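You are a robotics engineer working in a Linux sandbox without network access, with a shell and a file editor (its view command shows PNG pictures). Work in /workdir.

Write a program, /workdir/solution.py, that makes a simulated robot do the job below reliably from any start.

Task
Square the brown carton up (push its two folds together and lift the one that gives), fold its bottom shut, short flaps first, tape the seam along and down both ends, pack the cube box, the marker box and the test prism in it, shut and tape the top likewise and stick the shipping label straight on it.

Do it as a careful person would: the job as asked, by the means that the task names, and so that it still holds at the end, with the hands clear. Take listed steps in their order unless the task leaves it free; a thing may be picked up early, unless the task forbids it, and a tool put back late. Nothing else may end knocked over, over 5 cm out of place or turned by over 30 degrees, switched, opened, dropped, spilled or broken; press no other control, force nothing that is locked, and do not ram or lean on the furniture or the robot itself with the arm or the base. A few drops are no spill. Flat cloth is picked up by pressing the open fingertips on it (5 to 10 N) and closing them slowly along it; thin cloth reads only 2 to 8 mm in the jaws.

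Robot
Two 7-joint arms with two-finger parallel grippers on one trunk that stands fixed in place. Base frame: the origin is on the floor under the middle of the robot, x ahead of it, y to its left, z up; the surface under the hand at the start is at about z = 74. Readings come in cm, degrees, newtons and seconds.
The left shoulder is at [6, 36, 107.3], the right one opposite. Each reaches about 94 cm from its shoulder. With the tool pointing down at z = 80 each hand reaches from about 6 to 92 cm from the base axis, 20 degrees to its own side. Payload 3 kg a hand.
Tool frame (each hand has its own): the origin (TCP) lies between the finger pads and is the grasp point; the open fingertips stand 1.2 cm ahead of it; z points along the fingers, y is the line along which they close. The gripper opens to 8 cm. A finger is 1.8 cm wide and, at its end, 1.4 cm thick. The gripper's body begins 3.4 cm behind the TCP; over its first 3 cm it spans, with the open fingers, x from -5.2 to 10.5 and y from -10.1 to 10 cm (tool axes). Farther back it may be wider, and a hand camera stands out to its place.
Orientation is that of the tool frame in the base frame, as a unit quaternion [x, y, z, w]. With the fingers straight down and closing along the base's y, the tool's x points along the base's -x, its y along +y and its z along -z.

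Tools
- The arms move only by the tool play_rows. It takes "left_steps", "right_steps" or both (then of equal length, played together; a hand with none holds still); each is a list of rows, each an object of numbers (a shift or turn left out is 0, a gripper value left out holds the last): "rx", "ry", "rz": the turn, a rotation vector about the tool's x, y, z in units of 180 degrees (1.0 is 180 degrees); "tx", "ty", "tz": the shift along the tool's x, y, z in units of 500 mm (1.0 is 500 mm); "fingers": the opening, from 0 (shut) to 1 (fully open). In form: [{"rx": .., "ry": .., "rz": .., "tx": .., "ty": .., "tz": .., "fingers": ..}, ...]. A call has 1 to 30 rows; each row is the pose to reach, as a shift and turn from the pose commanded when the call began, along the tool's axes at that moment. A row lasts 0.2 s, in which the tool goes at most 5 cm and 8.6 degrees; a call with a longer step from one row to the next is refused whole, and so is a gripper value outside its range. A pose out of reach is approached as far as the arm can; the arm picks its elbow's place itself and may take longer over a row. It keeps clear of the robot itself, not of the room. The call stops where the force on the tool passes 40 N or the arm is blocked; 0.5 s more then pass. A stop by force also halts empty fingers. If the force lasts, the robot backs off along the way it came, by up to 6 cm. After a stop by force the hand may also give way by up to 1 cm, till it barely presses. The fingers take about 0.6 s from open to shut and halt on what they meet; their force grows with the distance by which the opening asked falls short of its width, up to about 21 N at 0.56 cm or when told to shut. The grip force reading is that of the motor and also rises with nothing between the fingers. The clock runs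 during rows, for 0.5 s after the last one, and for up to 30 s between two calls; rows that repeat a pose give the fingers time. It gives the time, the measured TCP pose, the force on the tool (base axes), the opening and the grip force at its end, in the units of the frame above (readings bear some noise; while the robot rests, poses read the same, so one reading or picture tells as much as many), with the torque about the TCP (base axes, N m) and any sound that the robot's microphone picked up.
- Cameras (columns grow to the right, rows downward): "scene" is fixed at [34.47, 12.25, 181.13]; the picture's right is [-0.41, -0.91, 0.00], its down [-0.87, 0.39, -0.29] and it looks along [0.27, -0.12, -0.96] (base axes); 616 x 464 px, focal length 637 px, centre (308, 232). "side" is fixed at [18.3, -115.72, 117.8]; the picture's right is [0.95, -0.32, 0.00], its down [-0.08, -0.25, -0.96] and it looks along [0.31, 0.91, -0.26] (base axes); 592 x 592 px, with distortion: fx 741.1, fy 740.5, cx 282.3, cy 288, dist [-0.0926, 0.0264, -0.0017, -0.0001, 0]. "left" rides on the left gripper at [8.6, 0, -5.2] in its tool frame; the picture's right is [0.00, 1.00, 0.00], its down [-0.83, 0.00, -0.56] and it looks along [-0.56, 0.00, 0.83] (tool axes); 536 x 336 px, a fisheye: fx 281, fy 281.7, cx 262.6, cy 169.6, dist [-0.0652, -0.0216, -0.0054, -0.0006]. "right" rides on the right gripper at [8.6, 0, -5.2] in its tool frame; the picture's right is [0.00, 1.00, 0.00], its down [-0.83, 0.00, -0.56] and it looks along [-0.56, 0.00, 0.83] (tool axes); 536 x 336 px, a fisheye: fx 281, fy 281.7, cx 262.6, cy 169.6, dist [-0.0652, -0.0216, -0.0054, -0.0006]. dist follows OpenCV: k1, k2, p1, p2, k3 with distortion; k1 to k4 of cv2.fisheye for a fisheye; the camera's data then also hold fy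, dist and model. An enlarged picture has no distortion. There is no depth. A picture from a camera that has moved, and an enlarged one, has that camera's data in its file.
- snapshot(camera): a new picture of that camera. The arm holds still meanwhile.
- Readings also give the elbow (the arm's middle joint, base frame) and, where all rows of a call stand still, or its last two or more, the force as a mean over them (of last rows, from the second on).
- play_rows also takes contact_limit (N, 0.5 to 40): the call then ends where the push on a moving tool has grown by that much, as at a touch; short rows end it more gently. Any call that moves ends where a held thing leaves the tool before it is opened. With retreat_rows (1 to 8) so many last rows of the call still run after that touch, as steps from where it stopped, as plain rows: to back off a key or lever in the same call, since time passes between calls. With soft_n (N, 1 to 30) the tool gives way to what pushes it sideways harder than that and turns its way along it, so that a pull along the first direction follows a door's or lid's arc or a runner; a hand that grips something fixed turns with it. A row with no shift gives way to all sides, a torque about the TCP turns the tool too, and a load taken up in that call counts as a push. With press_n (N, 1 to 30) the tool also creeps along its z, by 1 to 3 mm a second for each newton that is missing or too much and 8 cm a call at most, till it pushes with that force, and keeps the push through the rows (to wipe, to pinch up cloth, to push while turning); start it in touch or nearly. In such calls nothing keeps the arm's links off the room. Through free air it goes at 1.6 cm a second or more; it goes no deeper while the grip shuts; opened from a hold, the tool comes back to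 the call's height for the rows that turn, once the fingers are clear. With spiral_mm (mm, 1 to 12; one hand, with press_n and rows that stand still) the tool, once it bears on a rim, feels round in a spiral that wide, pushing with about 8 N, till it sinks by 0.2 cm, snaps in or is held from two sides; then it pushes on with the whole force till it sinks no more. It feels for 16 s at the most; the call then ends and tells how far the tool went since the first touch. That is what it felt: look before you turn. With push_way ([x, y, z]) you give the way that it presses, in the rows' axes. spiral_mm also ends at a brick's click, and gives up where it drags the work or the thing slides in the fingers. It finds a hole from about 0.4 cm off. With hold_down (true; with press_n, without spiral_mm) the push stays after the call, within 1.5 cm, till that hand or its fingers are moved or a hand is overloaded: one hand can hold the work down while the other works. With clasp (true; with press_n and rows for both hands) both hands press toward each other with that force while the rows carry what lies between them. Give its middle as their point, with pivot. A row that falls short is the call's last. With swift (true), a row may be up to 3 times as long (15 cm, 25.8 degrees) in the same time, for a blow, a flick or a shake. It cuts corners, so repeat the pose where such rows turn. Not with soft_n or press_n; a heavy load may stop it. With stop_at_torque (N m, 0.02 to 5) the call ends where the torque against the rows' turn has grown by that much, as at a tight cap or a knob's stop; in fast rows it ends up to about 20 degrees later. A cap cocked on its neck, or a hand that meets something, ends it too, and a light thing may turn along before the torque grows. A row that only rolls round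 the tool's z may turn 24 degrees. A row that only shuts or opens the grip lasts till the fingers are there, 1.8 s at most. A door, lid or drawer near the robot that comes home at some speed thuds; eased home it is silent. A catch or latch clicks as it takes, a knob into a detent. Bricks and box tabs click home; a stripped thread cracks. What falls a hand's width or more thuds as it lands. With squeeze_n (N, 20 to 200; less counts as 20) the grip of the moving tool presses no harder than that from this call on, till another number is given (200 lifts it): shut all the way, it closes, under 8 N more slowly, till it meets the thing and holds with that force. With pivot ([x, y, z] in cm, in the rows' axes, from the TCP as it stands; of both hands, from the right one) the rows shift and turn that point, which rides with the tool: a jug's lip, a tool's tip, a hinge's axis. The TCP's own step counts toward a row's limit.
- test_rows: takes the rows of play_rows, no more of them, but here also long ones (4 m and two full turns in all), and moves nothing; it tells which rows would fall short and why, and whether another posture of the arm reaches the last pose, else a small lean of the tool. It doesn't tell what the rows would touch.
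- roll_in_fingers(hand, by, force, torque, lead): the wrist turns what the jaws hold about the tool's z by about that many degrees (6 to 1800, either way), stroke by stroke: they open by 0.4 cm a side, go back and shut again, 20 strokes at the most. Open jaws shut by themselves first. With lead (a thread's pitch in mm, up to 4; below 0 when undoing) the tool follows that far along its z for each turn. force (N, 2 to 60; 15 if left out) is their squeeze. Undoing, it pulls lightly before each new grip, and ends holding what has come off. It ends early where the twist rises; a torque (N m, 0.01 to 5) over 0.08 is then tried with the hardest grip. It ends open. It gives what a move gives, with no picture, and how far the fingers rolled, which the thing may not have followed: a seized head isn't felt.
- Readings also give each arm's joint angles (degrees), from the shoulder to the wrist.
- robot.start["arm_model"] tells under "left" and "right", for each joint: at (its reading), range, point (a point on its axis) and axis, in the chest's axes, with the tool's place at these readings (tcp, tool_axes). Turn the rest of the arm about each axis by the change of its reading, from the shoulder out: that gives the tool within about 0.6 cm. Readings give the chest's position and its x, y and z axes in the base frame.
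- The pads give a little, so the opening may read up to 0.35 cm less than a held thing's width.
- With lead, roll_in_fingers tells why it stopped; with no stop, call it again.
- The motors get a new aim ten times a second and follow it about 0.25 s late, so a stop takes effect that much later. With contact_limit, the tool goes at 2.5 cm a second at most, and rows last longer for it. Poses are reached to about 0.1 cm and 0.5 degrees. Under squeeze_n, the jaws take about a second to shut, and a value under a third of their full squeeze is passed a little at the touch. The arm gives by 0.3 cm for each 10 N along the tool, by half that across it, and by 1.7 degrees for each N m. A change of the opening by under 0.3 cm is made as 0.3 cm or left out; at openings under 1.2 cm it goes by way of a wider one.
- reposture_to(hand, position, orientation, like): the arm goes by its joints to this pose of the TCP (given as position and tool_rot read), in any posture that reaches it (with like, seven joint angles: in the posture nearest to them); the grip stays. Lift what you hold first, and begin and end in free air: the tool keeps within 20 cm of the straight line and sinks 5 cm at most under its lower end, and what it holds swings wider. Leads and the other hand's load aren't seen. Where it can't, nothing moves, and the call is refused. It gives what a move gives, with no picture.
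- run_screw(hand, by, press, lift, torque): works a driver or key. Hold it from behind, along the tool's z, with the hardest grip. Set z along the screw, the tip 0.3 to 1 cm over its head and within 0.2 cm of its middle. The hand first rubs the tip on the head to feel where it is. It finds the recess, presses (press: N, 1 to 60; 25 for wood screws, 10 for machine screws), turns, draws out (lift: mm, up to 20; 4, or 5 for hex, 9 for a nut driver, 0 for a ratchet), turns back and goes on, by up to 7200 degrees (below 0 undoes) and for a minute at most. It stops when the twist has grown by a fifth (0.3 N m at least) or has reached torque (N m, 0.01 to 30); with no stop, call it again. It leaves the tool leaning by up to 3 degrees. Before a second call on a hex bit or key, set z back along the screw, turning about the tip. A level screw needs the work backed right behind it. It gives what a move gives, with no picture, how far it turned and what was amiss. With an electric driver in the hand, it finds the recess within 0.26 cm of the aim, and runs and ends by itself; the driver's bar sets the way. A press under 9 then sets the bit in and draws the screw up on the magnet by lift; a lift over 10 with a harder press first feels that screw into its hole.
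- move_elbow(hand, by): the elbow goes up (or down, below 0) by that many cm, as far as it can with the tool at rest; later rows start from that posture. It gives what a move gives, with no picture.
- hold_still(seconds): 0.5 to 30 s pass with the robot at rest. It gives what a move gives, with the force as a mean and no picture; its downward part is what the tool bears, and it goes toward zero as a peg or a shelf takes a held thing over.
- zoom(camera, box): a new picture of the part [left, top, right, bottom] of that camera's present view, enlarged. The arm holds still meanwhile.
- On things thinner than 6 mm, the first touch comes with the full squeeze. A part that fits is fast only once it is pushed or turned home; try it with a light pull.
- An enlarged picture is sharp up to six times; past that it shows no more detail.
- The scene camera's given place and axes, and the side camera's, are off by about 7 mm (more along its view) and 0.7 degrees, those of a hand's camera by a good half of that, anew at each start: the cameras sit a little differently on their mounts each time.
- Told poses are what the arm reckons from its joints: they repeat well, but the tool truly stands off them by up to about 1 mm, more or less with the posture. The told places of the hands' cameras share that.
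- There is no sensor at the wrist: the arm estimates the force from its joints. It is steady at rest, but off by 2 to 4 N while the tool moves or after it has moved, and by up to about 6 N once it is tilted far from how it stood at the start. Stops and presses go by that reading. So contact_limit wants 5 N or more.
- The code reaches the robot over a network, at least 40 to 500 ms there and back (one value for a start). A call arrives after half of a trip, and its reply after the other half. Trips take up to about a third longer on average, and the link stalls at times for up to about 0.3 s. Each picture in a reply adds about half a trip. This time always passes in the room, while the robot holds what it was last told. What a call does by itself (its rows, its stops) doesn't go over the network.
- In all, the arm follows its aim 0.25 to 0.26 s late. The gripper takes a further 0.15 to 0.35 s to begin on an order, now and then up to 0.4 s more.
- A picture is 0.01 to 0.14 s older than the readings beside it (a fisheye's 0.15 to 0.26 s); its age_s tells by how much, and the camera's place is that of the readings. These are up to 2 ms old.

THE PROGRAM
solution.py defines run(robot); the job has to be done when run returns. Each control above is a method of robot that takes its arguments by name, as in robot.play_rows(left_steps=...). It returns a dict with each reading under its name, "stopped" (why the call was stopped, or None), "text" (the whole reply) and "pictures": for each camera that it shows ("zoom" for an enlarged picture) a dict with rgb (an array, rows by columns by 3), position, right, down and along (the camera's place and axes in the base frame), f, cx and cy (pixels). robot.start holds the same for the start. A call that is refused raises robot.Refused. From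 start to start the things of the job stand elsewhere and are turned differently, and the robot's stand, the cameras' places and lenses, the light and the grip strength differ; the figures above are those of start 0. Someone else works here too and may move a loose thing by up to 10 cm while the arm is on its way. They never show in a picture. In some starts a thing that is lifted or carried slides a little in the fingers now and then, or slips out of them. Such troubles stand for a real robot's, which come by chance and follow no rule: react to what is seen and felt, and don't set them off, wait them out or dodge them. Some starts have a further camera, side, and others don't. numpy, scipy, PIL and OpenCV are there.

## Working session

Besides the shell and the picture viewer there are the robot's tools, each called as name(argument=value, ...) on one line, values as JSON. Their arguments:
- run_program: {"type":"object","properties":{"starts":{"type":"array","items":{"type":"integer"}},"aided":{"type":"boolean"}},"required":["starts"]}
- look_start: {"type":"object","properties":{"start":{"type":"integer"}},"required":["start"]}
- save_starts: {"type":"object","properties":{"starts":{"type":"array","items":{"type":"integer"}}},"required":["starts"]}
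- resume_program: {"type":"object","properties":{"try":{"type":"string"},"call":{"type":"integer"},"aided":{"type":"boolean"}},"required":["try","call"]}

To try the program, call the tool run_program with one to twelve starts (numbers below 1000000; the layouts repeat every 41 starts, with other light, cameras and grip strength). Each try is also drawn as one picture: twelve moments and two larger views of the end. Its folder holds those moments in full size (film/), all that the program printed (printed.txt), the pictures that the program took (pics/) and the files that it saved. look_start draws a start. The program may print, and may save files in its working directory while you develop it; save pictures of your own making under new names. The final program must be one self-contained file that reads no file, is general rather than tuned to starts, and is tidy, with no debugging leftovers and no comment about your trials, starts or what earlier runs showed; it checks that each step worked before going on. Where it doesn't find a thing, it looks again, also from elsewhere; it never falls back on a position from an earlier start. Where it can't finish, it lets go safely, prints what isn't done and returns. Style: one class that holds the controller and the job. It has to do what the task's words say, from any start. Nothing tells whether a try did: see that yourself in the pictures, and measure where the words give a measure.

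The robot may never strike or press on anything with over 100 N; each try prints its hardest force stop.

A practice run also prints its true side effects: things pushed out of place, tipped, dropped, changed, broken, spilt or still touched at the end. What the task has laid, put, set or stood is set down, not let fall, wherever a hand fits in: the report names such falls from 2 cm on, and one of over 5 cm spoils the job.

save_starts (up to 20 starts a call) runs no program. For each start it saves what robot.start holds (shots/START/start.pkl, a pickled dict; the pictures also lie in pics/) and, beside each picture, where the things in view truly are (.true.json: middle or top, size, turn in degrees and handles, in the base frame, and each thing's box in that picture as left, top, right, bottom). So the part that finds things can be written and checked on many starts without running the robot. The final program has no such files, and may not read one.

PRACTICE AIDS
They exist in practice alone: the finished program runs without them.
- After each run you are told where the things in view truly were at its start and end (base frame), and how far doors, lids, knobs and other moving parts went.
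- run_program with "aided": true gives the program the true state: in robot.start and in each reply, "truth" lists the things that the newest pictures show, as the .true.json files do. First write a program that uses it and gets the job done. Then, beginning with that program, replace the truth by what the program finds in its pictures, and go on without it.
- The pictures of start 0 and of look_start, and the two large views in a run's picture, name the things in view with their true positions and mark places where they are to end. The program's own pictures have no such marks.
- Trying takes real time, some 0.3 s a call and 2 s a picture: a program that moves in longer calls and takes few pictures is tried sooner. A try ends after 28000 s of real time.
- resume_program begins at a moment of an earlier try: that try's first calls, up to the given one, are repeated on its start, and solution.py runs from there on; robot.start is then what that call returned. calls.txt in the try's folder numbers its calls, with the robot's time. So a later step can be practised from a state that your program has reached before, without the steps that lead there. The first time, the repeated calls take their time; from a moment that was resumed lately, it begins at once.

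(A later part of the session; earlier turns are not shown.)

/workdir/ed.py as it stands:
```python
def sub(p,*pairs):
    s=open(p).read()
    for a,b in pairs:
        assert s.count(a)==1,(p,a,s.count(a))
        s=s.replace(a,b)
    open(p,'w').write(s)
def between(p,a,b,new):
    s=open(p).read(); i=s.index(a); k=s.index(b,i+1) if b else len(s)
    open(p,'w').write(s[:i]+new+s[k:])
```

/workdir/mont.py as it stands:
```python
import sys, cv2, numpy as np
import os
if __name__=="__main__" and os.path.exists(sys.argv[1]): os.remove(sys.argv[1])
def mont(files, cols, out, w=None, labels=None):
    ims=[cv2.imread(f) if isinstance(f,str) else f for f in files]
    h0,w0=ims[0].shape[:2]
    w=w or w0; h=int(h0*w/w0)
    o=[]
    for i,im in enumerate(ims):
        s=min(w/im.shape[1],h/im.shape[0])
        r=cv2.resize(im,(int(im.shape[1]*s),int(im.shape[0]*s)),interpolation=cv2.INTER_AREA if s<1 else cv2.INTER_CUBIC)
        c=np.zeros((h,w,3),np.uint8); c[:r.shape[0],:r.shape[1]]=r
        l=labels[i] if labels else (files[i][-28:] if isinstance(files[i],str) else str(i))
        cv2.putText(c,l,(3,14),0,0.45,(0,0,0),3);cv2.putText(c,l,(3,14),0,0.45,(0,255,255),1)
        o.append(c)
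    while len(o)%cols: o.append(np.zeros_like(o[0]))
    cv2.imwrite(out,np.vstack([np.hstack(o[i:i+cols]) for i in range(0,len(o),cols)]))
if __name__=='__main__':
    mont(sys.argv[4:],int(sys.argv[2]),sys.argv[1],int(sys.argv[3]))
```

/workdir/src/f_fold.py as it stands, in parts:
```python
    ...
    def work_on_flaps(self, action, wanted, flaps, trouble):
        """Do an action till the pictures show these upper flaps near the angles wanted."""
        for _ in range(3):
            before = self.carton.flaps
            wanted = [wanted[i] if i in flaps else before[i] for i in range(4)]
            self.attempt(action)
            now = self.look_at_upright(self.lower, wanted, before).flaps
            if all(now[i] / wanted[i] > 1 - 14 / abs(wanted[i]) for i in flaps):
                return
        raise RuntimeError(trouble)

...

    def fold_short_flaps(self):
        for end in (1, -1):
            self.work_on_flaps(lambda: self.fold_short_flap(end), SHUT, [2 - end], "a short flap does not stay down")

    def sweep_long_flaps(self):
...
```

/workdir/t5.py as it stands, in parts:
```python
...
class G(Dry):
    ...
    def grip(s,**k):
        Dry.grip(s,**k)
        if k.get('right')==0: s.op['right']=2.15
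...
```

View /workdir/v/b.png

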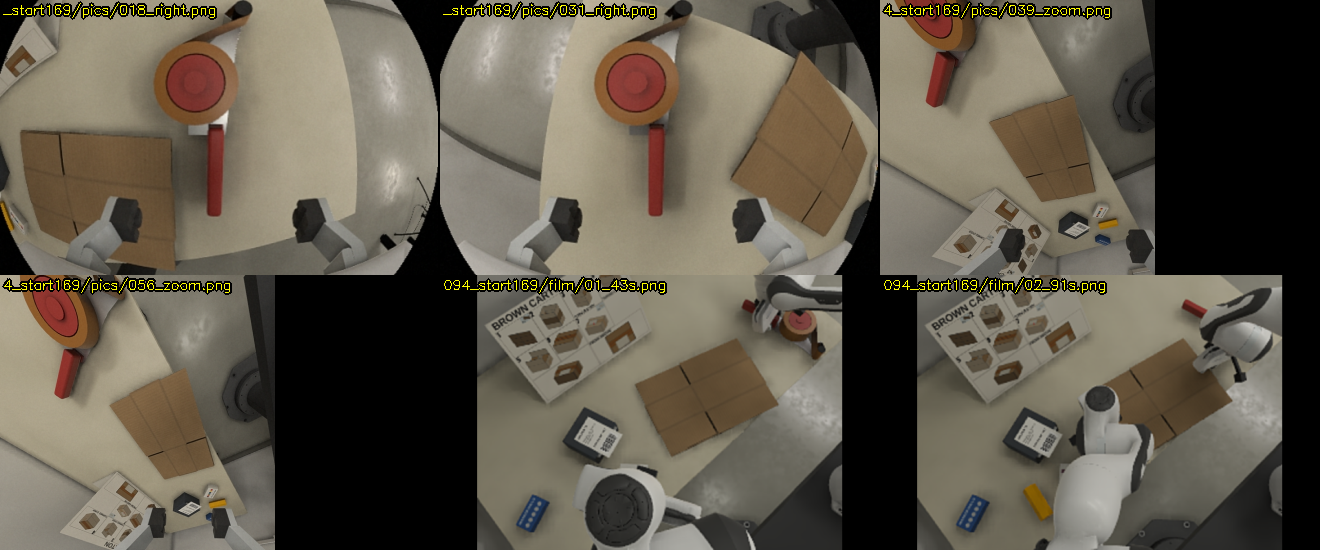

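```bash
cd /workdir && python - <<'E'
from ed import *
sub('src/f_fold.py',('''    def fold_short_flaps(self):
        for end''','''    def fold_short_flaps(self):
        """Fold both short flaps; the left fingers stay open meanwhile, or they hide the far one from their camera."""
        self.grip(left=8)
        for end'''),('''upper flaps near the angles wanted."""
        for _ in range(3):''','''upper flaps near the angles wanted."""
        for _ in range(4):'''))
E
python lint.py; for n in 127 133 139 181; do echo $n $(ls runs/094_start$n/pics/*.png | xargs -n1 basename | sed 's/_zoom.png/z/;s/_left.png/L/;s/_right.png/R/' | tail -n +12 | tr '\n' ' '); done; sed -n 1,255p src/g_tape.py | sed -n 120,240p
```

```text
lint done 2407 lines, longest 120
127 031R 038z 039z 052z 053z 074z 075z 090z 091z 102z 103z 119z 120z 136z 137z 152z 153z 164z 165z 168R 184R 186R 208R 219z 220z 223L 226R 243z 244z 258z 259z 271z 272z 275L 288L 298z 313z 314z 317L 323L 333z 343z 344z 347L 351L 360z 371z 372z 375L 393z 394z 408z 409z 424z 425z 440z 441z 452z 453z 456R 471R 472R 482R 488z 489z 492R 506R 508R 529R 541z 542z 545L 548R 551L 584z 585z 588z 589z 592R 605R
133 032R 038z 039z 055z 056z 077z 078z 098z 099z 110z 111z 126z 127z 143z 144z 160z 161z 173z 174z 177R 190R 192R 199R 205L 206R 209R 212R 215R 218R 237R 248R 251z 252z 256R 268R 270R 294R 306z 307z 310L 313R 330z 331z 350z 351z 363z 364z 367L 376z 390z 391z 394L 397L 406L 416z 426z 427z 430L 433L 442z 452z 453z 456L 473z 474z 488z 489z 503z 504z 519z 520z 532z 533z 536R 548R 550R 573R 585z 586z 589L 592R 595L 626z 627z 629z 630z 633R 645R
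139 031R 038z 039z 052z 053z 074z 075z 096z 097z 108z 109z 125z 126z 142z 143z 159z 160z 172z 173z 176R 191R 193R 215R 224R 233L 234R 237R 240R 243R 246R 265R 276R 280z 281z 284L 287R 305z 306z 319z 320z 333z 334z 348z 349z 360z 361z 364L 374z 388z 389z 392L 396L 404z 414z 415z 418L 422L 431z 441z 442z 445L 462z 463z 477z 478z 493z 494z 508z 509z 521z 522z 525R 539R 541R 562R 571z 572z 575L 578R 581L 613z 614z 617z 618z 621R 631R
181 030R 037z 038z 055z 056z 078z 079z 099z 100z 111z 112z 129z 130z 147z 148z 164z 165z 178z 179z 182R 195R 197R 223R 236z 237z 240L 243R 260z 261z 273z 274z 287z 288z 301z 302z 312z 313z 318L 327L 330L 339z 354z 355z 358L 361L 369z 380z 381z 384L 388L 398z 407z 408z 411L 428z 429z 444z 445z 462z 463z 480z 481z 493z 494z 497R 508R 510R 538R 549z 550z 553L 557R 560R 571R 573R 594R 604z 605z 609L 612R 615L 646z 647z 650z 651z 654R 664R
            rim = nose - way * length - 2.7 * side
            arc += [(rim + turn(way, a) @ (arc[-1][0] - rim), turn(way, a) @ axes) for a in (14, 28, 42)] * on_edge
            return [start, (start[0] * (1, 1, 0) + top, start[1]), (nose * (1, 1, 0) + top, axes),
                    (nose + 32 * Z, axes), *arc]

        def lying(yaw):
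            return place(*(middle - turn(Z, yaw) @ GUN_BALANCE)[:2], yaw)

        yaw = min(range(0, 360, 45), key=lambda yaw: self.plan({"right": 0}, right=path(yaw))[0]
                  + self.plan(right=[self.at_gun(lying(yaw))])[0]
                  + min(hand_gap(path(yaw), self.boxes()) - 2, 0) ** 2 * 10)
        self.move(step=2.5, right=path(yaw)[1:4])
        self.try_move(step=0.3, rest=0, options={"contact_limit": 7}, right=path(yaw, 22)[4:5])
        self.move(step=1.5, swing=5, right=path(yaw, self.pose("right")[0][2] - TABLE)[5:])
        self.carry("right")
        self.grip(right=7)
        self.withdraw(step=1, right=-6 * self.aim["right"][1][:, 2])
        self.release_gun(lying(yaw))

    def fetch_gun(self):
        """Find the fallen gun; unless it lies well, lift it by its butt and lay it right side up on the right."""
        self.things.pop("tape gun", None)
        middle, along, views = self.search_gun()
        way, butt, lying = unit(along * (1, 1, 0)), middle - 4 * along, self.find_gun(views)
        if lying and lying.score > 0.7 and 3 < np.linalg.norm(lying.at - self.gun.at) < 14:
            return self.note_gun(lying)
        butt[2] = max(butt[2], TABLE + 2)
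        self.things["tape gun"] = [block(middle + 16 * along, frame(along, x=Z), (10, 16, 19))]
        ways = [[(butt - 10 * axes[:, 2] + 8 * Z, axes, 7.5), (butt - 5 * axes[:, 2], axes, 7.5), (butt, axes, 7.5),
                 (butt + 5 * way + 29 * Z, frame(leaning(-way, lean / 2), x=axes[:, 0]))]
                for lean in (20, 0, -20) for axes in (frame(leaning(-way, lean), x=camera * way) for camera in (1, -1))]
        room = [min(hand_gap(poses[:3], self.boxes()), 1) for poses in ways]
        ways = [poses for poses, gap in zip(ways, room) if gap > max(room) - 1]
        roll = middle + GUN_ROLL[:, 0].mean() * along
        if self.out_of_reach(roll, ways):
            return self.pull_gun(roll)
        poses = ways[self.prepare(*({"right": poses} for poses in ways))]
        self.move(step=2, right=poses[:2])
        self.try_move(step=0.5, options={"contact_limit": 10}, right=poses[2:3])
        self.grip(right=0)
        if not 1.7 < self.opening("right") < 4:
            raise Stopped("the tape gun is not in the hand")
        on_edge = self.opening("right") > 2.7
        left = np.sign(poses[2][1][:, 1] @ np.cross(Z, way)) * (1 if on_edge or lying and lying.score > 0.7 else -1)
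        self.carry("right", "tape gun", [((0, 0, z), 5) for z in (10, 17, 24)])
        self.move(step=1.5, right=poses[3:])
        self.lay_down_hanging_gun(left, on_edge)

    def bring_gun_to(self, goal):
        for _ in range(8):
            gun = self.look_at_gun()
            if gun is None:
                self.attempt(self.fetch_gun)
            elif np.linalg.norm(gun.at - goal.at) > 2.5 or abs(wrap(gun.yaw - goal.yaw)) > 12:
                self.attempt(self.slide_gun, goal)
            else:
                return
            if self.held["right"]:
                self.attempt(self.lay_down_hanging_gun, 1, False)
        raise RuntimeError("the tape gun could not be moved")

    def gun_slide(self):
        """How far the held gun has slid out along its handle, by where the hand's camera sees its red parts."""
        view, (position, axes) = self.picture("right"), self.pose("right")
        red = colour_mask(view, "red")

        def overlap(slide):
            handle, hub, roll = (
                outline(view, [position + (part + (slide, 0, -GUN_LEVEL) - GUN_GRIP[0]) @ GUN_GRIP[1] @ axes.T])[0]
                for part in (*GUN_RED, GUN_ROLL))
            drawn = np.maximum(hub, handle * (1 - roll))
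            return (drawn * red).sum() / (np.maximum(drawn, red).sum() + 1)

        slide = max(np.arange(0, 10, 0.25), key=overlap)
        return slide if overlap(slide) > 0.3 else 0.0

    def raising(self, gun, slide=0.0):
        """The tool's poses that stand the lying gun on its nose, which slides on the table toward the carton."""
        nose = vec(ROLLER[0] + 1.1, ROLLER[1], -GUN_LEVEL)
        start, poses = gun.at + gun.axes @ (*nose[:2], 0), []
        spot = self.carton.at + 22 * self.carton.u + GUN_LEVEL * self.carton.v
        for share in np.linspace(0, 1, 17):
            pitch = share ** 2
            axes = turn(Z, gun.yaw + wrap(self.carton.yaw - 90 - gun.yaw) * share) @ turn(Y, 90 * pitch)
            at = start + (spot - start) * share + Z * (0.1 * (share > 0) + 3 * max(0, pitch - 0.6))
            poses.append((at + axes @ (GUN_GRIP[0] - slide * X - nose), axes @ GUN_GRIP[1]))
        return poses

    def take_gun(self):
        """Hold the long flaps shut with the left hand, and tip the gun up with the right."""
        parts = self.taping_parts()
        self.grasp_gun(lambda gun: [[parts["close"], {"right": self.raising(gun)}, *list(parts.values())[1:]]])
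        self.move(step=0.8, **parts["close"])
        self.move(step=0.4, **parts["hold"])
        if self.force("left")[2] > 21:
            raise Stopped("the long flaps do not close")
        self.carry("right", "tape gun", gun_balls(GUN_GRIP))
        self.move(step=2, swing=5, rest=0, right=self.raising(self.gun))

    def lay_gun_down(self, over_carton=True):
        goal = self.gun_place()
        way = self.raising(goal, self.gun_slide())[::-1]
        way.insert(0, shifted(way[0], Z * (hinge_height(self.lower) + 3) * over_carton))
        self.swing_elbow("right", {"right": way})
        if self.plan({"right": 0}, right=[self.aim["right"], *way])[0] > 60:
            self.prepare({"right": way})
        self.move(step=3, rest=0, right=way[:2])
        self.move(step=2, swing=5, right=way[2:])
        self.release_gun(goal)

    def roller_at(self, along, height, tilt):
        """The tool's pose with the roller that far along the seam and over the top; tilt leans the handle forward."""
        way = -self.carton.u
        x, y = -Z * cos(tilt) - way * sin(tilt), Z * sin(tilt) - way * cos(tilt)
        axes = np.column_stack([x, y, np.cross(x, y)])
        roller = self.hinge() + way * along + Z * (CARD + height)
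        return roller + axes @ (GUN_GRIP[0] - ROLLER), axes @ GUN_GRIP[1]

    def straddle(self, along, height, opening):
        """The left fingertips over both long flaps, that far along the seam."""
        way = -self.carton.u
```

```bash
cd /workdir && python mont.py v/b.png 4 330 runs/094_start127/pics/{471_right,472_right,482_right}.png runs/094_start133/pics/{192_right,199_right,205_left,209_right}.png runs/094_start139/pics/{215_right,224_right,233_left,237_right}.png runs/094_start181/pics/{538_right,549_zoom,553_left,557_right}.png
```

```text
(no output)
```

View /workdir/v/b.png

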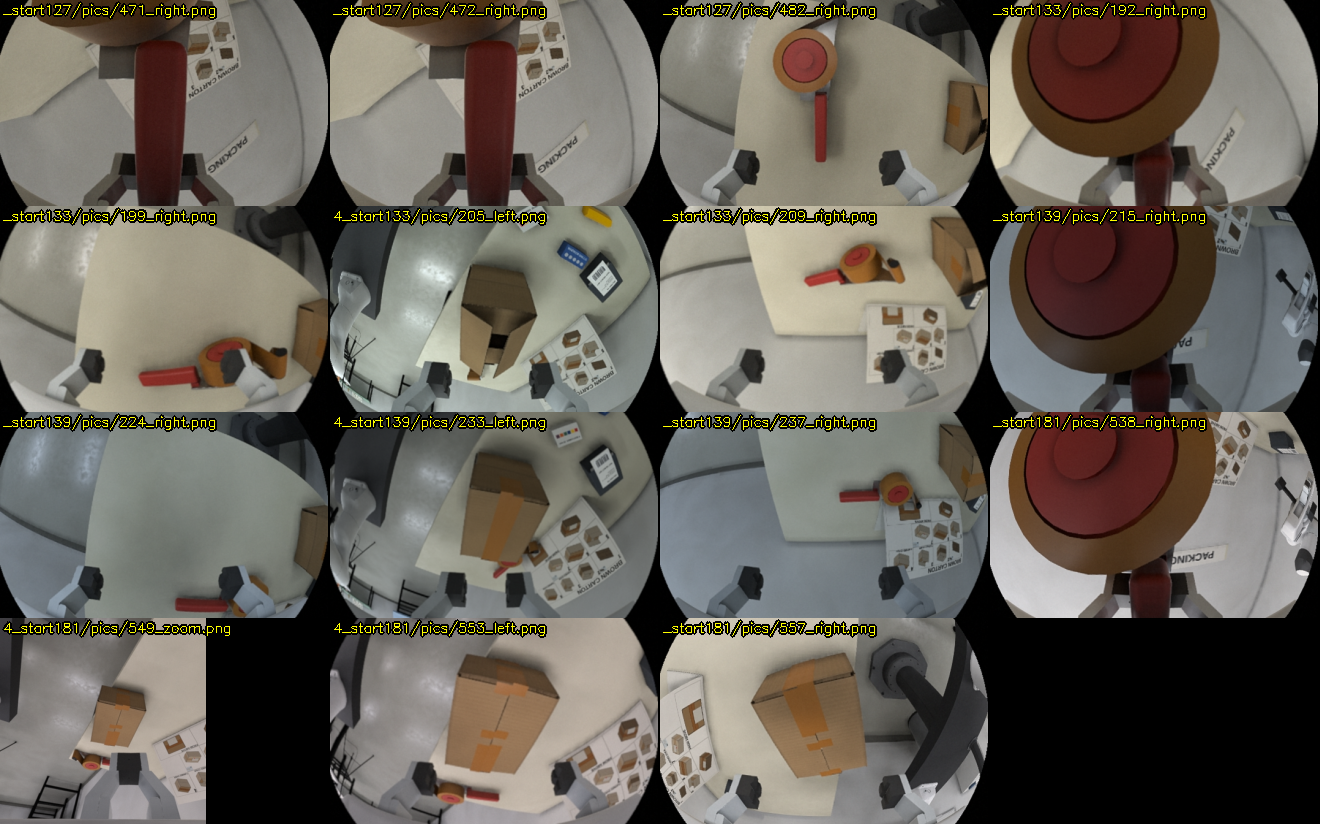

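```bash
cd /workdir && OMP_NUM_THREADS=1 timeout 200 python dry.py 7 2>&1 | tail -2; ./mk final && rm -rf old/src_098 && cp -r src old/src_098 && cp solution.py old/final_098.py && diff old/final_094.py solution.py; grep -n "open(\|pickle\|truth\|import " solution.py
```

```text
7 xe 49.33333333333333 st [61.33 -9.  ] legs 154 cpu 38 pack:DRAG cube [-2.  4.] 0 | pack:DRAG mark [-9.  5.] 0
1518c1518
<         for _ in range(3):
---
>         for _ in range(4):
1597a1598,1599
>         """Fold both short flaps; the left fingers stay open meanwhile, or they hide the far one from their camera."""
>         self.grip(left=8)
5:import re
6:from contextlib import suppress
7:from types import SimpleNamespace
9:import cv2
10:import numpy as np
11:from scipy.spatial.transform import Rotation
```

run_program(starts=[144,145,146,147,148,149,150,152,153,157,159,160])

```text
start 144: the program ran to its end; ended at 1248 s after 514 calls; force stops 0; side effects: none; picture: runs/098_start144/film.png
truly, at the start (base frame, cm): brown carton middle [57.5, 3.0, 74.2], turned -90.0 degrees; cube box middle [63.6, 43.0, 75.5], turned 6.0 degrees; brown carton inside top [53.0, 3.0, 82.3], turned -90.0 degrees; marker box middle [48.7, 20.0, 75.7], turned -30.0 degrees; test prism middle [51.0, 42.9, 75.8], turned -119.0 degrees; shipping label middle [73.0, 30.0, 81.5], turned -90.0 degrees; brown carton front top flap middle [66.6, 3.0, 74.2], turned to 0.0 degrees (shut 90.0, open 0.0); brown carton left top flap middle [66.2, 6.0, 74.8], turned to 0.0 degrees (shut 90.0, open 0.0); brown carton left wall middle [57.5, 6.0, 74.8], turned to 2.0 degrees (shut 90.0, open 0.0); brown carton back top flap middle [66.6, -13.0, 75.1], turned to 0.0 degrees (shut 90.0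, open 0.0); brown carton back wall middle [57.5, -13.0, 75.1], turned to 178.0 degrees (shut 90.0, open 0.0); brown carton right top flap middle [66.2, -16.0, 74.5], turned to -0.0 degrees (shut 90.0, open 0.0); brown carton right wall middle [57.5, -16.0, 74.5], turned to 2.0 degrees (shut 90.0, open 0.0); brown carton left bottom flap middle [48.8, 6.0, 74.8], turned to 0.0 degrees (shut 90.0, open 0.0); brown carton front bottom flap middle [48.4, 3.0, 74.2], turned to 0.0 degrees (shut 90.0, open 0.0); brown carton back bottom flap middle [48.4, -13.0, 75.1], turned to 0.0 degrees (shut 90.0, open 0.0)
truly, at the end (base frame, cm): brown carton middle [58.2, -14.0, 79.3], turned -74.0 degrees; cube box middle [47.9, -8.9, 76.2], turned -166.0 degrees; brown carton inside top [50.3, -16.3, 74.8], turned -74.0 degrees; marker box middle [49.7, -16.6, 76.2], turned 5.0 degrees; test prism middle [50.1, -16.2, 79.8], turned -82.0 degrees; shipping label middle [53.9, -15.6, 84.5], turned -165.0 degrees; brown carton right top flap middle [52.3, -23.4, 83.9], turned to 89.9 degrees (shut 90.0, open 0.0); brown carton back top flap middle [46.5, -17.9, 84.3], turned to 90.0 degrees (shut 90.0, open 0.0); brown carton left top flap middle [48.5, -9.6, 83.9], turned to 89.9 degrees (shut 90.0, open 0.0); brown carton right wall middle [53.5, -27.3, 79.2], turned to 88.1 degrees (shut 90.0, open 0.0); brown carton back wall middle [42.6, -19.0, 79.2], turned to 91.9 degrees (shut 90.0, open 0.0); brown carton left wall middle [47.3, -5.8, 79.2], turned to 88.1 degrees (shut 90.0, open 0.0); brown carton front top flap middle [54.3, -15.1, 84.3], turned to 90.2 degrees (shut 90.0, open 0.0); brown carton right bottom flap middle [52.3, -23.4, 74.6], turned to 89.7 degrees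 (shut 90.0, open 0.0); red tape gun middle [59.4, -38.4, 76.9], turned 5.0 degrees
truly, parts that move: brown carton front top flap turns from 90 (shut) to 0 (open) degrees: 0 at the start, -92.9 to 90.3 on the way, 90.2 at the end; brown carton left top flap turns from 90 (shut) to 0 (open) degrees: 0 at the start, 0 to 139.5 on the way, 89.9 at the end; brown carton left wall turns from 90 (shut) to 0 (open) degrees: 2 at the start, 2 to 135 on the way, 88.1 at the end; brown carton back top flap turns from 90 (shut) to 0 (open) degrees: 0 at the start, -89 to 90.3 on the way, 90 at the end; brown carton back wall turns from 90 (shut) to 0 (open) degrees: 178 at the start, 45 to 178 on the way, 91.9 at the end; brown carton right top flap turns from 90 (shut) to 0 (open) degrees: -0 at the start, -3.2 to 148.7 on the way, 89.9 at the end; brown carton right wall turns from 90 (shut) to 0 (open) degrees: 2 at the start, 2 to 135 on the way, 88.1 at the end; brown carton left bottom flap turns from 90 (shut) to 0 (open) degrees: 0 at the start, 0 to 150 on the way, 89.7 at the end
The carton is packed, taped and labelled.

start 145: the program ran to its end; ended at 1535 s after 576 calls; force stops 0; side effects: none; picture: runs/098_start145/film.png
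truly, at the start (base frame, cm): brown carton middle [67.5, -6.6, 74.2], turned -76.0 degrees; cube box middle [66.1, 31.8, 75.5], turned 22.0 degrees; brown carton inside top [63.2, -7.7, 82.3], turned -76.0 degrees; marker box middle [65.3, 15.8, 75.7], turned 45.0 degrees; test prism middle [52.5, 6.0, 75.8], turned 10.0 degrees; shipping label middle [90.2, 13.3, 81.5], turned -51.0 degrees; brown carton back bottom flap middle [62.5, -24.3, 75.1], turned to 0.0 degrees (shut 90.0, open 0.0); brown carton back wall middle [71.3, -22.1, 75.1], turned to 178.0 degrees (shut 90.0, open 0.0); brown carton right bottom flap middle [63.5, -27.1, 74.5], turned to -0.0 degrees (shut 90.0, open 0.0); brown carton right wall middle [72.0, -25.1, 74.5], turned to 2.0 degrees (shut 90.0, open 0.0); brown carton back top flap middle [80.2, -20.0, 75.1], turned to 0.0 degrees (shut 90.0, open 0.0); brown carton front bottom flap middle [58.6, -8.8, 74.2], turned to 0.0 degrees (shut 90.0, open 0.0); brown carton right top flap middle [80.5, -23.0, 74.5], turned to -0.0 degrees (shut 90.0, open 0.0); brown carton left bottom flap middle [58.3, -5.8, 74.8], turned to 0.0 degrees (shut 90.0, open 0.0); brown carton left wall middle [66.8, -3.7, 74.8], turned to 2.0 degrees (shut 90.0, open 0.0); brown carton front top flap middle [76.4, -4.4, 74.2], turned to 0.0 degrees (shut 90.0, open 0.0)
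truly, at the end (base frame, cm): brown carton middle [63.5, -17.9, 79.2], turned -79.0 degrees; cube box middle [53.2, -11.7, 76.2], turned -167.0 degrees; brown carton inside top [55.5, -19.4, 74.8], turned -79.0 degrees; marker box middle [54.6, -20.0, 76.4], turned 0.0 degrees; test prism middle [53.9, -20.6, 79.9], turned -87.0 degrees; shipping label middle [59.3, -19.3, 84.5], turned -169.0 degrees; brown carton right top flap middle [56.7, -26.7, 83.9], turned to 90.0 degrees (shut 90.0, open 0.0); brown carton back top flap middle [51.5, -20.7, 84.3], turned to 89.9 degrees (shut 90.0, open 0.0); brown carton left top flap middle [54.3, -12.7, 83.9], turned to 89.9 degrees (shut 90.0, open 0.0); brown carton right wall middle [57.6, -30.7, 79.2], turned to 88.2 degrees (shut 90.0, open 0.0); brown carton front top flap middle [59.5, -18.7, 84.3], turned to 90.2 degrees (shut 90.0, open 0.0); brown carton back wall middle [47.5, -21.4, 79.2], turned to 91.8 degrees (shut 90.0, open 0.0); brown carton left wall middle [53.4, -8.7, 79.2], turned to 88.2 degrees (shut 90.0, open 0.0); brown carton right bottom flap middle [56.7, -26.7, 74.5], turned to 89.7 degrees (shut 90.0, open 0.0); brown carton back bottom flap middle [51.5, -20.7, 74.2], turned to 90.0 degrees (shut 90.0, open 0.0)
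truly, parts that move: brown carton back bottom flap turns from 90 (shut) to 0 (open) degrees: 0 at the start, -94.8 to 90.3 on the way, 90 at the end; brown carton back wall turns from 90 (shut) to 0 (open) degrees: 178 at the start, 45 to 178 on the way, 91.8 at the end; brown carton right bottom flap turns from 90 (shut) to 0 (open) degrees: -0 at the start, -0 to 150.1 on the way, 89.7 at the end; brown carton right wall turns from 90 (shut) to 0 (open) degrees: 2 at the start, 2 to 135 on the way, 88.2 at the end; brown carton back top flap turns from 90 (shut) to 0 (open) degrees: 0 at the start, -88.9 to 90.3 on the way, 89.9 at the end; brown carton front bottom flap turns from 90 (shut) to 0 (open) degrees: 0 at the start, -90 to 90.3 on the way, 90 at the end; brown carton right top flap turns from 90 (shut) to 0 (open) degrees: -0 at the start, -2 to 148.6 on the way, 90 at the end; brown carton left bottom flap turns from 90 (shut) to 0 (open) degrees: 0 at the start, 0 to 152.2 on the way, 89.7 at the end
The carton is packed, taped and labelled.

start 146: the program ran to its end; ended at 1683 s after 675 calls; force stops 0; side effects: none; picture: runs/098_start146/film.png
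truly, at the start (base frame, cm): brown carton middle [55.9, -9.0, 74.2], turned -4.0 degrees; cube box middle [46.9, 21.0, 75.5], turned -107.0 degrees; brown carton inside top [55.6, -13.4, 82.3], turned -4.0 degrees; marker box middle [62.2, 13.4, 75.7], turned -163.0 degrees; test prism middle [50.3, 35.9, 75.8], turned -10.0 degrees; shipping label middle [76.1, 15.7, 81.5], turned -118.0 degrees; brown carton left bottom flap middle [52.3, -17.5, 74.8], turned to 0.0 degrees (shut 90.0, open 0.0); brown carton front bottom flap middle [55.3, -18.1, 74.2], turned to 0.0 degrees (shut 90.0, open 0.0); brown carton left wall middle [52.9, -8.8, 74.8], turned to 2.0 degrees (shut 90.0, open 0.0); brown carton back bottom flap middle [71.3, -19.1, 75.1], turned to 0.0 degrees (shut 90.0, open 0.0); brown carton back wall middle [71.9, -10.0, 75.1], turned to 178.0 degrees (shut 90.0, open 0.0); brown carton right bottom flap middle [74.3, -18.9, 74.5], turned to -0.0 degrees (shut 90.0, open 0.0); brown carton left top flap middle [53.5, -0.1, 74.8], turned to 0.0 degrees (shut 90.0, open 0.0); brown carton front top flap middle [56.5, 0.1, 74.2], turned to 0.0 degrees (shut 90.0, open 0.0); brown carton back top flap middle [72.4, -0.9, 75.1], turned to 0.0 degrees (shut 90.0, open 0.0); red tape gun middle [68.8, -45.8, 76.9], turned -14.0 degrees
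truly, at the end (base frame, cm): brown carton middle [57.6, -12.3, 79.3], turned -72.0 degrees; cube box middle [47.3, -7.2, 76.2], turned 20.0 degrees; brown carton inside top [49.8, -14.8, 74.8], turned -72.0 degrees; marker box middle [49.1, -15.4, 76.2], turned 9.0 degrees; test prism middle [48.7, -16.1, 79.7], turned -80.0 degrees; shipping label middle [53.6, -13.8, 84.5], turned -163.0 degrees; brown carton right top flap middle [52.0, -21.9, 83.9], turned to 89.9 degrees (shut 90.0, open 0.0); brown carton back top flap middle [46.0, -16.6, 84.3], turned to 89.9 degrees (shut 90.0, open 0.0); brown carton left top flap middle [47.8, -8.3, 83.9], turned to 89.9 degrees (shut 90.0, open 0.0); brown carton left wall middle [46.4, -4.4, 79.2], turned to 88.2 degrees (shut 90.0, open 0.0); brown carton right wall middle [53.3, -25.7, 79.2], turned to 88.2 degrees (shut 90.0, open 0.0); brown carton back wall middle [42.2, -17.8, 79.2], turned to 91.8 degrees (shut 90.0, open 0.0); brown carton front top flap middle [53.7, -13.6, 84.3], turned to 90.2 degrees (shut 90.0, open 0.0); brown carton right bottom flap middle [52.0, -21.9, 74.6], turned to 89.7 degrees (shut 90.0, open 0.0)
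truly, parts that move: brown carton left bottom flap turns from 90 (shut) to 0 (open) degrees: 0 at the start, 0 to 151.1 on the way, 89.7 at the end; brown carton front bottom flap turns from 90 (shut) to 0 (open) degrees: 0 at the start, -89.9 to 90.3 on the way, 89.9 at the end; brown carton left wall turns from 90 (shut) to 0 (open) degrees: 2 at the start, 2 to 135 on the way, 88.2 at the end; brown carton back bottom flap turns from 90 (shut) to 0 (open) degrees: 0 at the start, -95 to 90.3 on the way, 89.9 at the end; brown carton back wall turns from 90 (shut) to 0 (open) degrees: 178 at the start, 45 to 178 on the way, 91.8 at the end; brown carton right bottom flap turns from 90 (shut) to 0 (open) degrees: -0 at the start, -0.2 to 151.1 on the way, 89.7 at the end; brown carton left top flap turns from 90 (shut) to 0 (open) degrees: 0 at the start, -0.1 to 139.6 on the way, 89.9 at the end; brown carton front top flap turns from 90 (shut) to 0 (open) degrees: 0 at the start, -91.9 to 90.3 on the way, 90.2 at the end
The carton is packed, taped and labelled.

start 147: the program ran to its end; ended at 1366 s after 516 calls; force stops 0; side effects: none; picture: runs/098_start147/film.png
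truly, at the start (base frame, cm): brown carton middle [52.5, -7.0, 74.2], turned -90.0 degrees; cube box middle [43.5, 21.8, 75.5], turned 173.0 degrees; brown carton inside top [48.0, -7.0, 82.3], turned -90.0 degrees; marker box middle [55.8, 13.9, 75.7], turned 56.0 degrees; test prism middle [48.6, 34.3, 75.8], turned 129.0 degrees; shipping label middle [68.0, 20.0, 81.5], turned -90.0 degrees; label feeder middle [70.6, 20.0, 77.7], turned -90.0 degrees; brown carton back wall middle [52.5, -23.0, 75.1], turned to 178.0 degrees (shut 90.0, open 0.0); brown carton left wall middle [52.5, -4.0, 74.8], turned to 2.0 degrees (shut 90.0, open 0.0); brown carton back bottom flap middle [43.4, -23.0, 75.1], turned to 0.0 degrees (shut 90.0, open 0.0); brown carton front bottom flap middle [43.4, -7.0, 74.2], turned to 0.0 degrees (shut 90.0, open 0.0); brown carton right wall middle [52.5, -26.0, 74.5], turned to 2.0 degrees (shut 90.0, open 0.0); brown carton left bottom flap middle [43.8, -4.0, 74.8], turned to 0.0 degrees (shut 90.0, open 0.0); brown carton back top flap middle [61.6, -23.0, 75.1], turned to 0.0 degrees (shut 90.0, open 0.0); brown carton front top flap middle [61.6, -7.0, 74.2], turned to 0.0 degrees (shut 90.0, open 0.0); brown carton left top flap middle [61.2, -4.0, 74.8], turned to 0.0 degrees (shut 90.0, open 0.0)
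truly, at the end (base frame, cm): brown carton middle [59.6, -14.1, 79.2], turned -72.0 degrees; cube box middle [49.1, -9.1, 76.2], turned -162.0 degrees; brown carton inside top [51.8, -16.5, 74.8], turned -72.0 degrees; marker box middle [51.4, -16.9, 76.2], turned -172.0 degrees; test prism middle [51.3, -16.4, 79.7], turned 97.0 degrees; shipping label middle [55.6, -15.4, 84.5], turned -163.0 degrees; brown carton right top flap middle [53.9, -23.6, 83.9], turned to 89.9 degrees (shut 90.0, open 0.0); brown carton back top flap middle [48.0, -18.2, 84.3], turned to 89.9 degrees (shut 90.0, open 0.0); brown carton left top flap middle [49.8, -9.9, 83.9], turned to 89.9 degrees (shut 90.0, open 0.0); brown carton back wall middle [44.2, -19.5, 79.2], turned to 91.8 degrees (shut 90.0, open 0.0); brown carton right wall middle [55.3, -27.4, 79.2], turned to 88.2 degrees (shut 90.0, open 0.0); brown carton left wall middle [48.5, -6.1, 79.2], turned to 88.2 degrees (shut 90.0, open 0.0); brown carton front top flap middle [55.7, -15.3, 84.3], turned to 90.2 degrees (shut 90.0, open 0.0); red tape gun middle [54.7, -48.3, 76.9], turned 6.0 degrees; brown carton right bottom flap middle [53.9, -23.6, 74.5], turned to 89.7 degrees (shut 90.0, open 0.0)
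truly, parts that move: brown carton back wall turns from 90 (shut) to 0 (open) degrees: 178 at the start, 45 to 178 on the way, 91.8 at the end; brown carton left wall turns from 90 (shut) to 0 (open) degrees: 2 at the start, 2 to 135 on the way, 88.2 at the end; brown carton back bottom flap turns from 90 (shut) to 0 (open) degrees: 0 at the start, -95 to 90.3 on the way, 90 at the end; brown carton front bottom flap turns from 90 (shut) to 0 (open) degrees: 0 at the start, -90.2 to 90.4 on the way, 90 at the end; brown carton right wall turns from 90 (shut) to 0 (open) degrees: 2 at the start, 2 to 135 on the way, 88.2 at the end; brown carton left bottom flap turns from 90 (shut) to 0 (open) degrees: 0 at the start, 0 to 152.5 on the way, 89.7 at the end; brown carton back top flap turns from 90 (shut) to 0 (open) degrees: 0 at the start, -88.8 to 90.3 on the way, 89.9 at the end; brown carton front top flap turns from 90 (shut) to 0 (open) degrees: 0 at the start, -93.3 to 90.3 on the way, 90.2 at the end
The carton is packed, taped and labelled.

start 148: the program ran to its end; ended at 1436 s after 530 calls; force stops 0; side effects: none; picture: runs/098_start148/film.png
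truly, at the start (base frame, cm): brown carton middle [69.0, -5.4, 74.2], turned -93.0 degrees; cube box middle [69.8, 15.1, 75.5], turned -119.0 degrees; brown carton inside top [64.5, -5.2, 82.3], turned -93.0 degrees; marker box middle [69.2, 36.0, 75.7], turned -111.0 degrees; test prism middle [62.7, 25.4, 75.8], turned -104.0 degrees; shipping label middle [84.6, 22.3, 81.5], turned -83.0 degrees; brown carton back bottom flap middle [59.1, -20.9, 75.1], turned to 0.0 degrees (shut 90.0, open 0.0); brown carton right bottom flap middle [59.3, -23.9, 74.5], turned to -0.0 degrees (shut 90.0, open 0.0); brown carton back wall middle [68.2, -21.3, 75.1], turned to 178.0 degrees (shut 90.0, open 0.0); brown carton right wall middle [68.1, -24.4, 74.5], turned to 2.0 degrees (shut 90.0, open 0.0); brown carton front bottom flap middle [59.8, -4.9, 74.2], turned to 0.0 degrees (shut 90.0, open 0.0); brown carton back top flap middle [77.3, -21.8, 75.1], turned to 0.0 degrees (shut 90.0, open 0.0); brown carton right top flap middle [76.8, -24.7, 74.5], turned to -0.0 degrees (shut 90.0, open 0.0); brown carton left bottom flap middle [60.4, -1.9, 74.8], turned to 0.0 degrees (shut 90.0, open 0.0); brown carton left wall middle [69.1, -2.4, 74.8], turned to 2.0 degrees (shut 90.0, open 0.0); red tape gun middle [72.4, -39.3, 76.9], turned -19.0 degrees
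truly, at the end (base frame, cm): brown carton middle [64.3, -9.4, 79.3], turned -72.0 degrees; cube box middle [54.4, -4.6, 76.2], turned -165.0 degrees; brown carton inside top [56.5, -12.0, 74.8], turned -72.0 degrees; marker box middle [55.8, -12.5, 76.2], turned -172.0 degrees; test prism middle [56.0, -12.7, 79.7], turned -82.0 degrees; shipping label middle [60.3, -10.9, 84.5], turned -162.0 degrees; brown carton right top flap middle [58.7, -19.0, 83.9], turned to 89.9 degrees (shut 90.0, open 0.0); brown carton back top flap middle [52.7, -13.7, 84.3], turned to 89.9 degrees (shut 90.0, open 0.0); brown carton left top flap middle [54.5, -5.4, 83.9], turned to 89.9 degrees (shut 90.0, open 0.0); brown carton right wall middle [60.0, -22.8, 79.2], turned to 88.3 degrees (shut 90.0, open 0.0); brown carton left wall middle [53.1, -1.6, 79.2], turned to 88.3 degrees (shut 90.0, open 0.0); brown carton back wall middle [48.9, -14.9, 79.2], turned to 91.7 degrees (shut 90.0, open 0.0); brown carton front top flap middle [60.4, -10.7, 84.3], turned to 90.2 degrees (shut 90.0, open 0.0); brown carton right bottom flap middle [58.7, -19.0, 74.6], turned to 89.7 degrees (shut 90.0, open 0.0)
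truly, parts that move: brown carton back bottom flap turns from 90 (shut) to 0 (open) degrees: 0 at the start, -93.8 to 90.4 on the way, 89.9 at the end; brown carton right bottom flap turns from 90 (shut) to 0 (open) degrees: -0 at the start, -0 to 152.6 on the way, 89.7 at the end; brown carton back wall turns from 90 (shut) to 0 (open) degrees: 178 at the start, 45 to 178 on the way, 91.7 at the end; brown carton right wall turns from 90 (shut) to 0 (open) degrees: 2 at the start, 2 to 135 on the way, 88.3 at the end; brown carton front bottom flap turns from 90 (shut) to 0 (open) degrees: 0 at the start, -89.9 to 90.4 on the way, 89.9 at the end; brown carton back top flap turns from 90 (shut) to 0 (open) degrees: 0 at the start, -88.9 to 90.3 on the way, 89.9 at the end; brown carton right top flap turns from 90 (shut) to 0 (open) degrees: -0 at the start, -3.5 to 149.3 on the way, 89.9 at the end; brown carton left bottom flap turns from 90 (shut) to 0 (open) degrees: 0 at the start, 0 to 151.7 on the way, 89.7 at the end
The carton is packed, taped and labelled.

start 149: the program ran to its end; ended at 1255 s after 511 calls; force stops 0; side effects: none; picture: runs/098_start149/film.png
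truly, at the start (base frame, cm): brown carton middle [54.2, -5.0, 74.2], turned -71.0 degrees; cube box middle [47.4, 27.3, 75.5], turned 82.0 degrees; brown carton inside top [50.0, -6.4, 82.3], turned -71.0 degrees; marker box middle [57.4, 19.4, 75.7], turned 60.0 degrees; test prism middle [56.4, 33.7, 75.8], turned -153.0 degrees; shipping label middle [73.1, 18.6, 81.5], turned -108.0 degrees; brown carton back top flap middle [67.9, -17.3, 75.1], turned to 0.0 degrees (shut 90.0, open 0.0); brown carton back wall middle [59.3, -20.2, 75.1], turned to 178.0 degrees (shut 90.0, open 0.0); brown carton right wall middle [60.2, -23.1, 74.5], turned to 2.0 degrees (shut 90.0, open 0.0); red tape gun middle [68.8, -36.3, 76.9], turned 14.0 degrees; brown carton back bottom flap middle [50.6, -23.1, 75.1], turned to 0.0 degrees (shut 90.0, open 0.0); brown carton right bottom flap middle [51.9, -25.8, 74.5], turned to -0.0 degrees (shut 90.0, open 0.0); brown carton front top flap middle [62.8, -2.1, 74.2], turned to 0.0 degrees (shut 90.0, open 0.0); brown carton left top flap middle [61.5, 0.6, 74.8], turned to 0.0 degrees (shut 90.0, open 0.0); brown carton left wall middle [53.2, -2.2, 74.8], turned to 2.0 degrees (shut 90.0, open 0.0); brown carton front bottom flap middle [45.5, -7.9, 74.2], turned to 0.0 degrees (shut 90.0, open 0.0)
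truly, at the end (base frame, cm): brown carton middle [58.0, -13.4, 79.3], turned -73.0 degrees; cube box middle [47.1, -8.4, 76.2], turned -161.0 degrees; brown carton inside top [50.2, -15.8, 74.8], turned -73.0 degrees; marker box middle [49.3, -16.3, 76.2], turned -172.0 degrees; test prism middle [49.4, -16.3, 79.8], turned -81.0 degrees; shipping label middle [53.9, -14.9, 84.5], turned -163.0 degrees; brown carton right top flap middle [52.3, -22.9, 83.9], turned to 89.9 degrees (shut 90.0, open 0.0); brown carton back top flap middle [46.4, -17.5, 84.3], turned to 89.9 degrees (shut 90.0, open 0.0); brown carton left top flap middle [48.2, -9.2, 83.9], turned to 89.9 degrees (shut 90.0, open 0.0); brown carton right wall middle [53.6, -26.7, 79.2], turned to 88.1 degrees (shut 90.0, open 0.0); brown carton left wall middle [46.9, -5.4, 79.2], turned to 88.1 degrees (shut 90.0, open 0.0); brown carton back wall middle [42.5, -18.7, 79.2], turned to 91.9 degrees (shut 90.0, open 0.0); brown carton front top flap middle [54.1, -14.6, 84.3], turned to 90.2 degrees (shut 90.0, open 0.0); brown carton right bottom flap middle [52.3, -22.9, 74.5], turned to 89.7 degrees (shut 90.0, open 0.0)
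truly, parts that move: brown carton back top flap turns from 90 (shut) to 0 (open) degrees: 0 at the start, -88.9 to 90.3 on the way, 89.9 at the end; brown carton back wall turns from 90 (shut) to 0 (open) degrees: 178 at the start, 45 to 178 on the way, 91.9 at the end; brown carton right wall turns from 90 (shut) to 0 (open) degrees: 2 at the start, 2 to 135 on the way, 88.1 at the end; brown carton back bottom flap turns from 90 (shut) to 0 (open) degrees: 0 at the start, -93.6 to 90.3 on the way, 90 at the end; brown carton right bottom flap turns from 90 (shut) to 0 (open) degrees: -0 at the start, -0 to 151.2 on the way, 89.7 at the end; brown carton front top flap turns from 90 (shut) to 0 (open) degrees: 0 at the start, -90.7 to 90.3 on the way, 90.2 at the end; brown carton left top flap turns from 90 (shut) to 0 (open) degrees: 0 at the start, 0 to 139.6 on the way, 89.9 at the end; brown carton left wall turns from 90 (shut) to 0 (open) degrees: 2 at the start, 2 to 135 on the way, 88.1 at the end
The carton is packed, taped and labelled.

start 150: the program ran to its end; ended at 1396 s after 537 calls; force stops 0; side effects: none; picture: runs/098_start150/film.png
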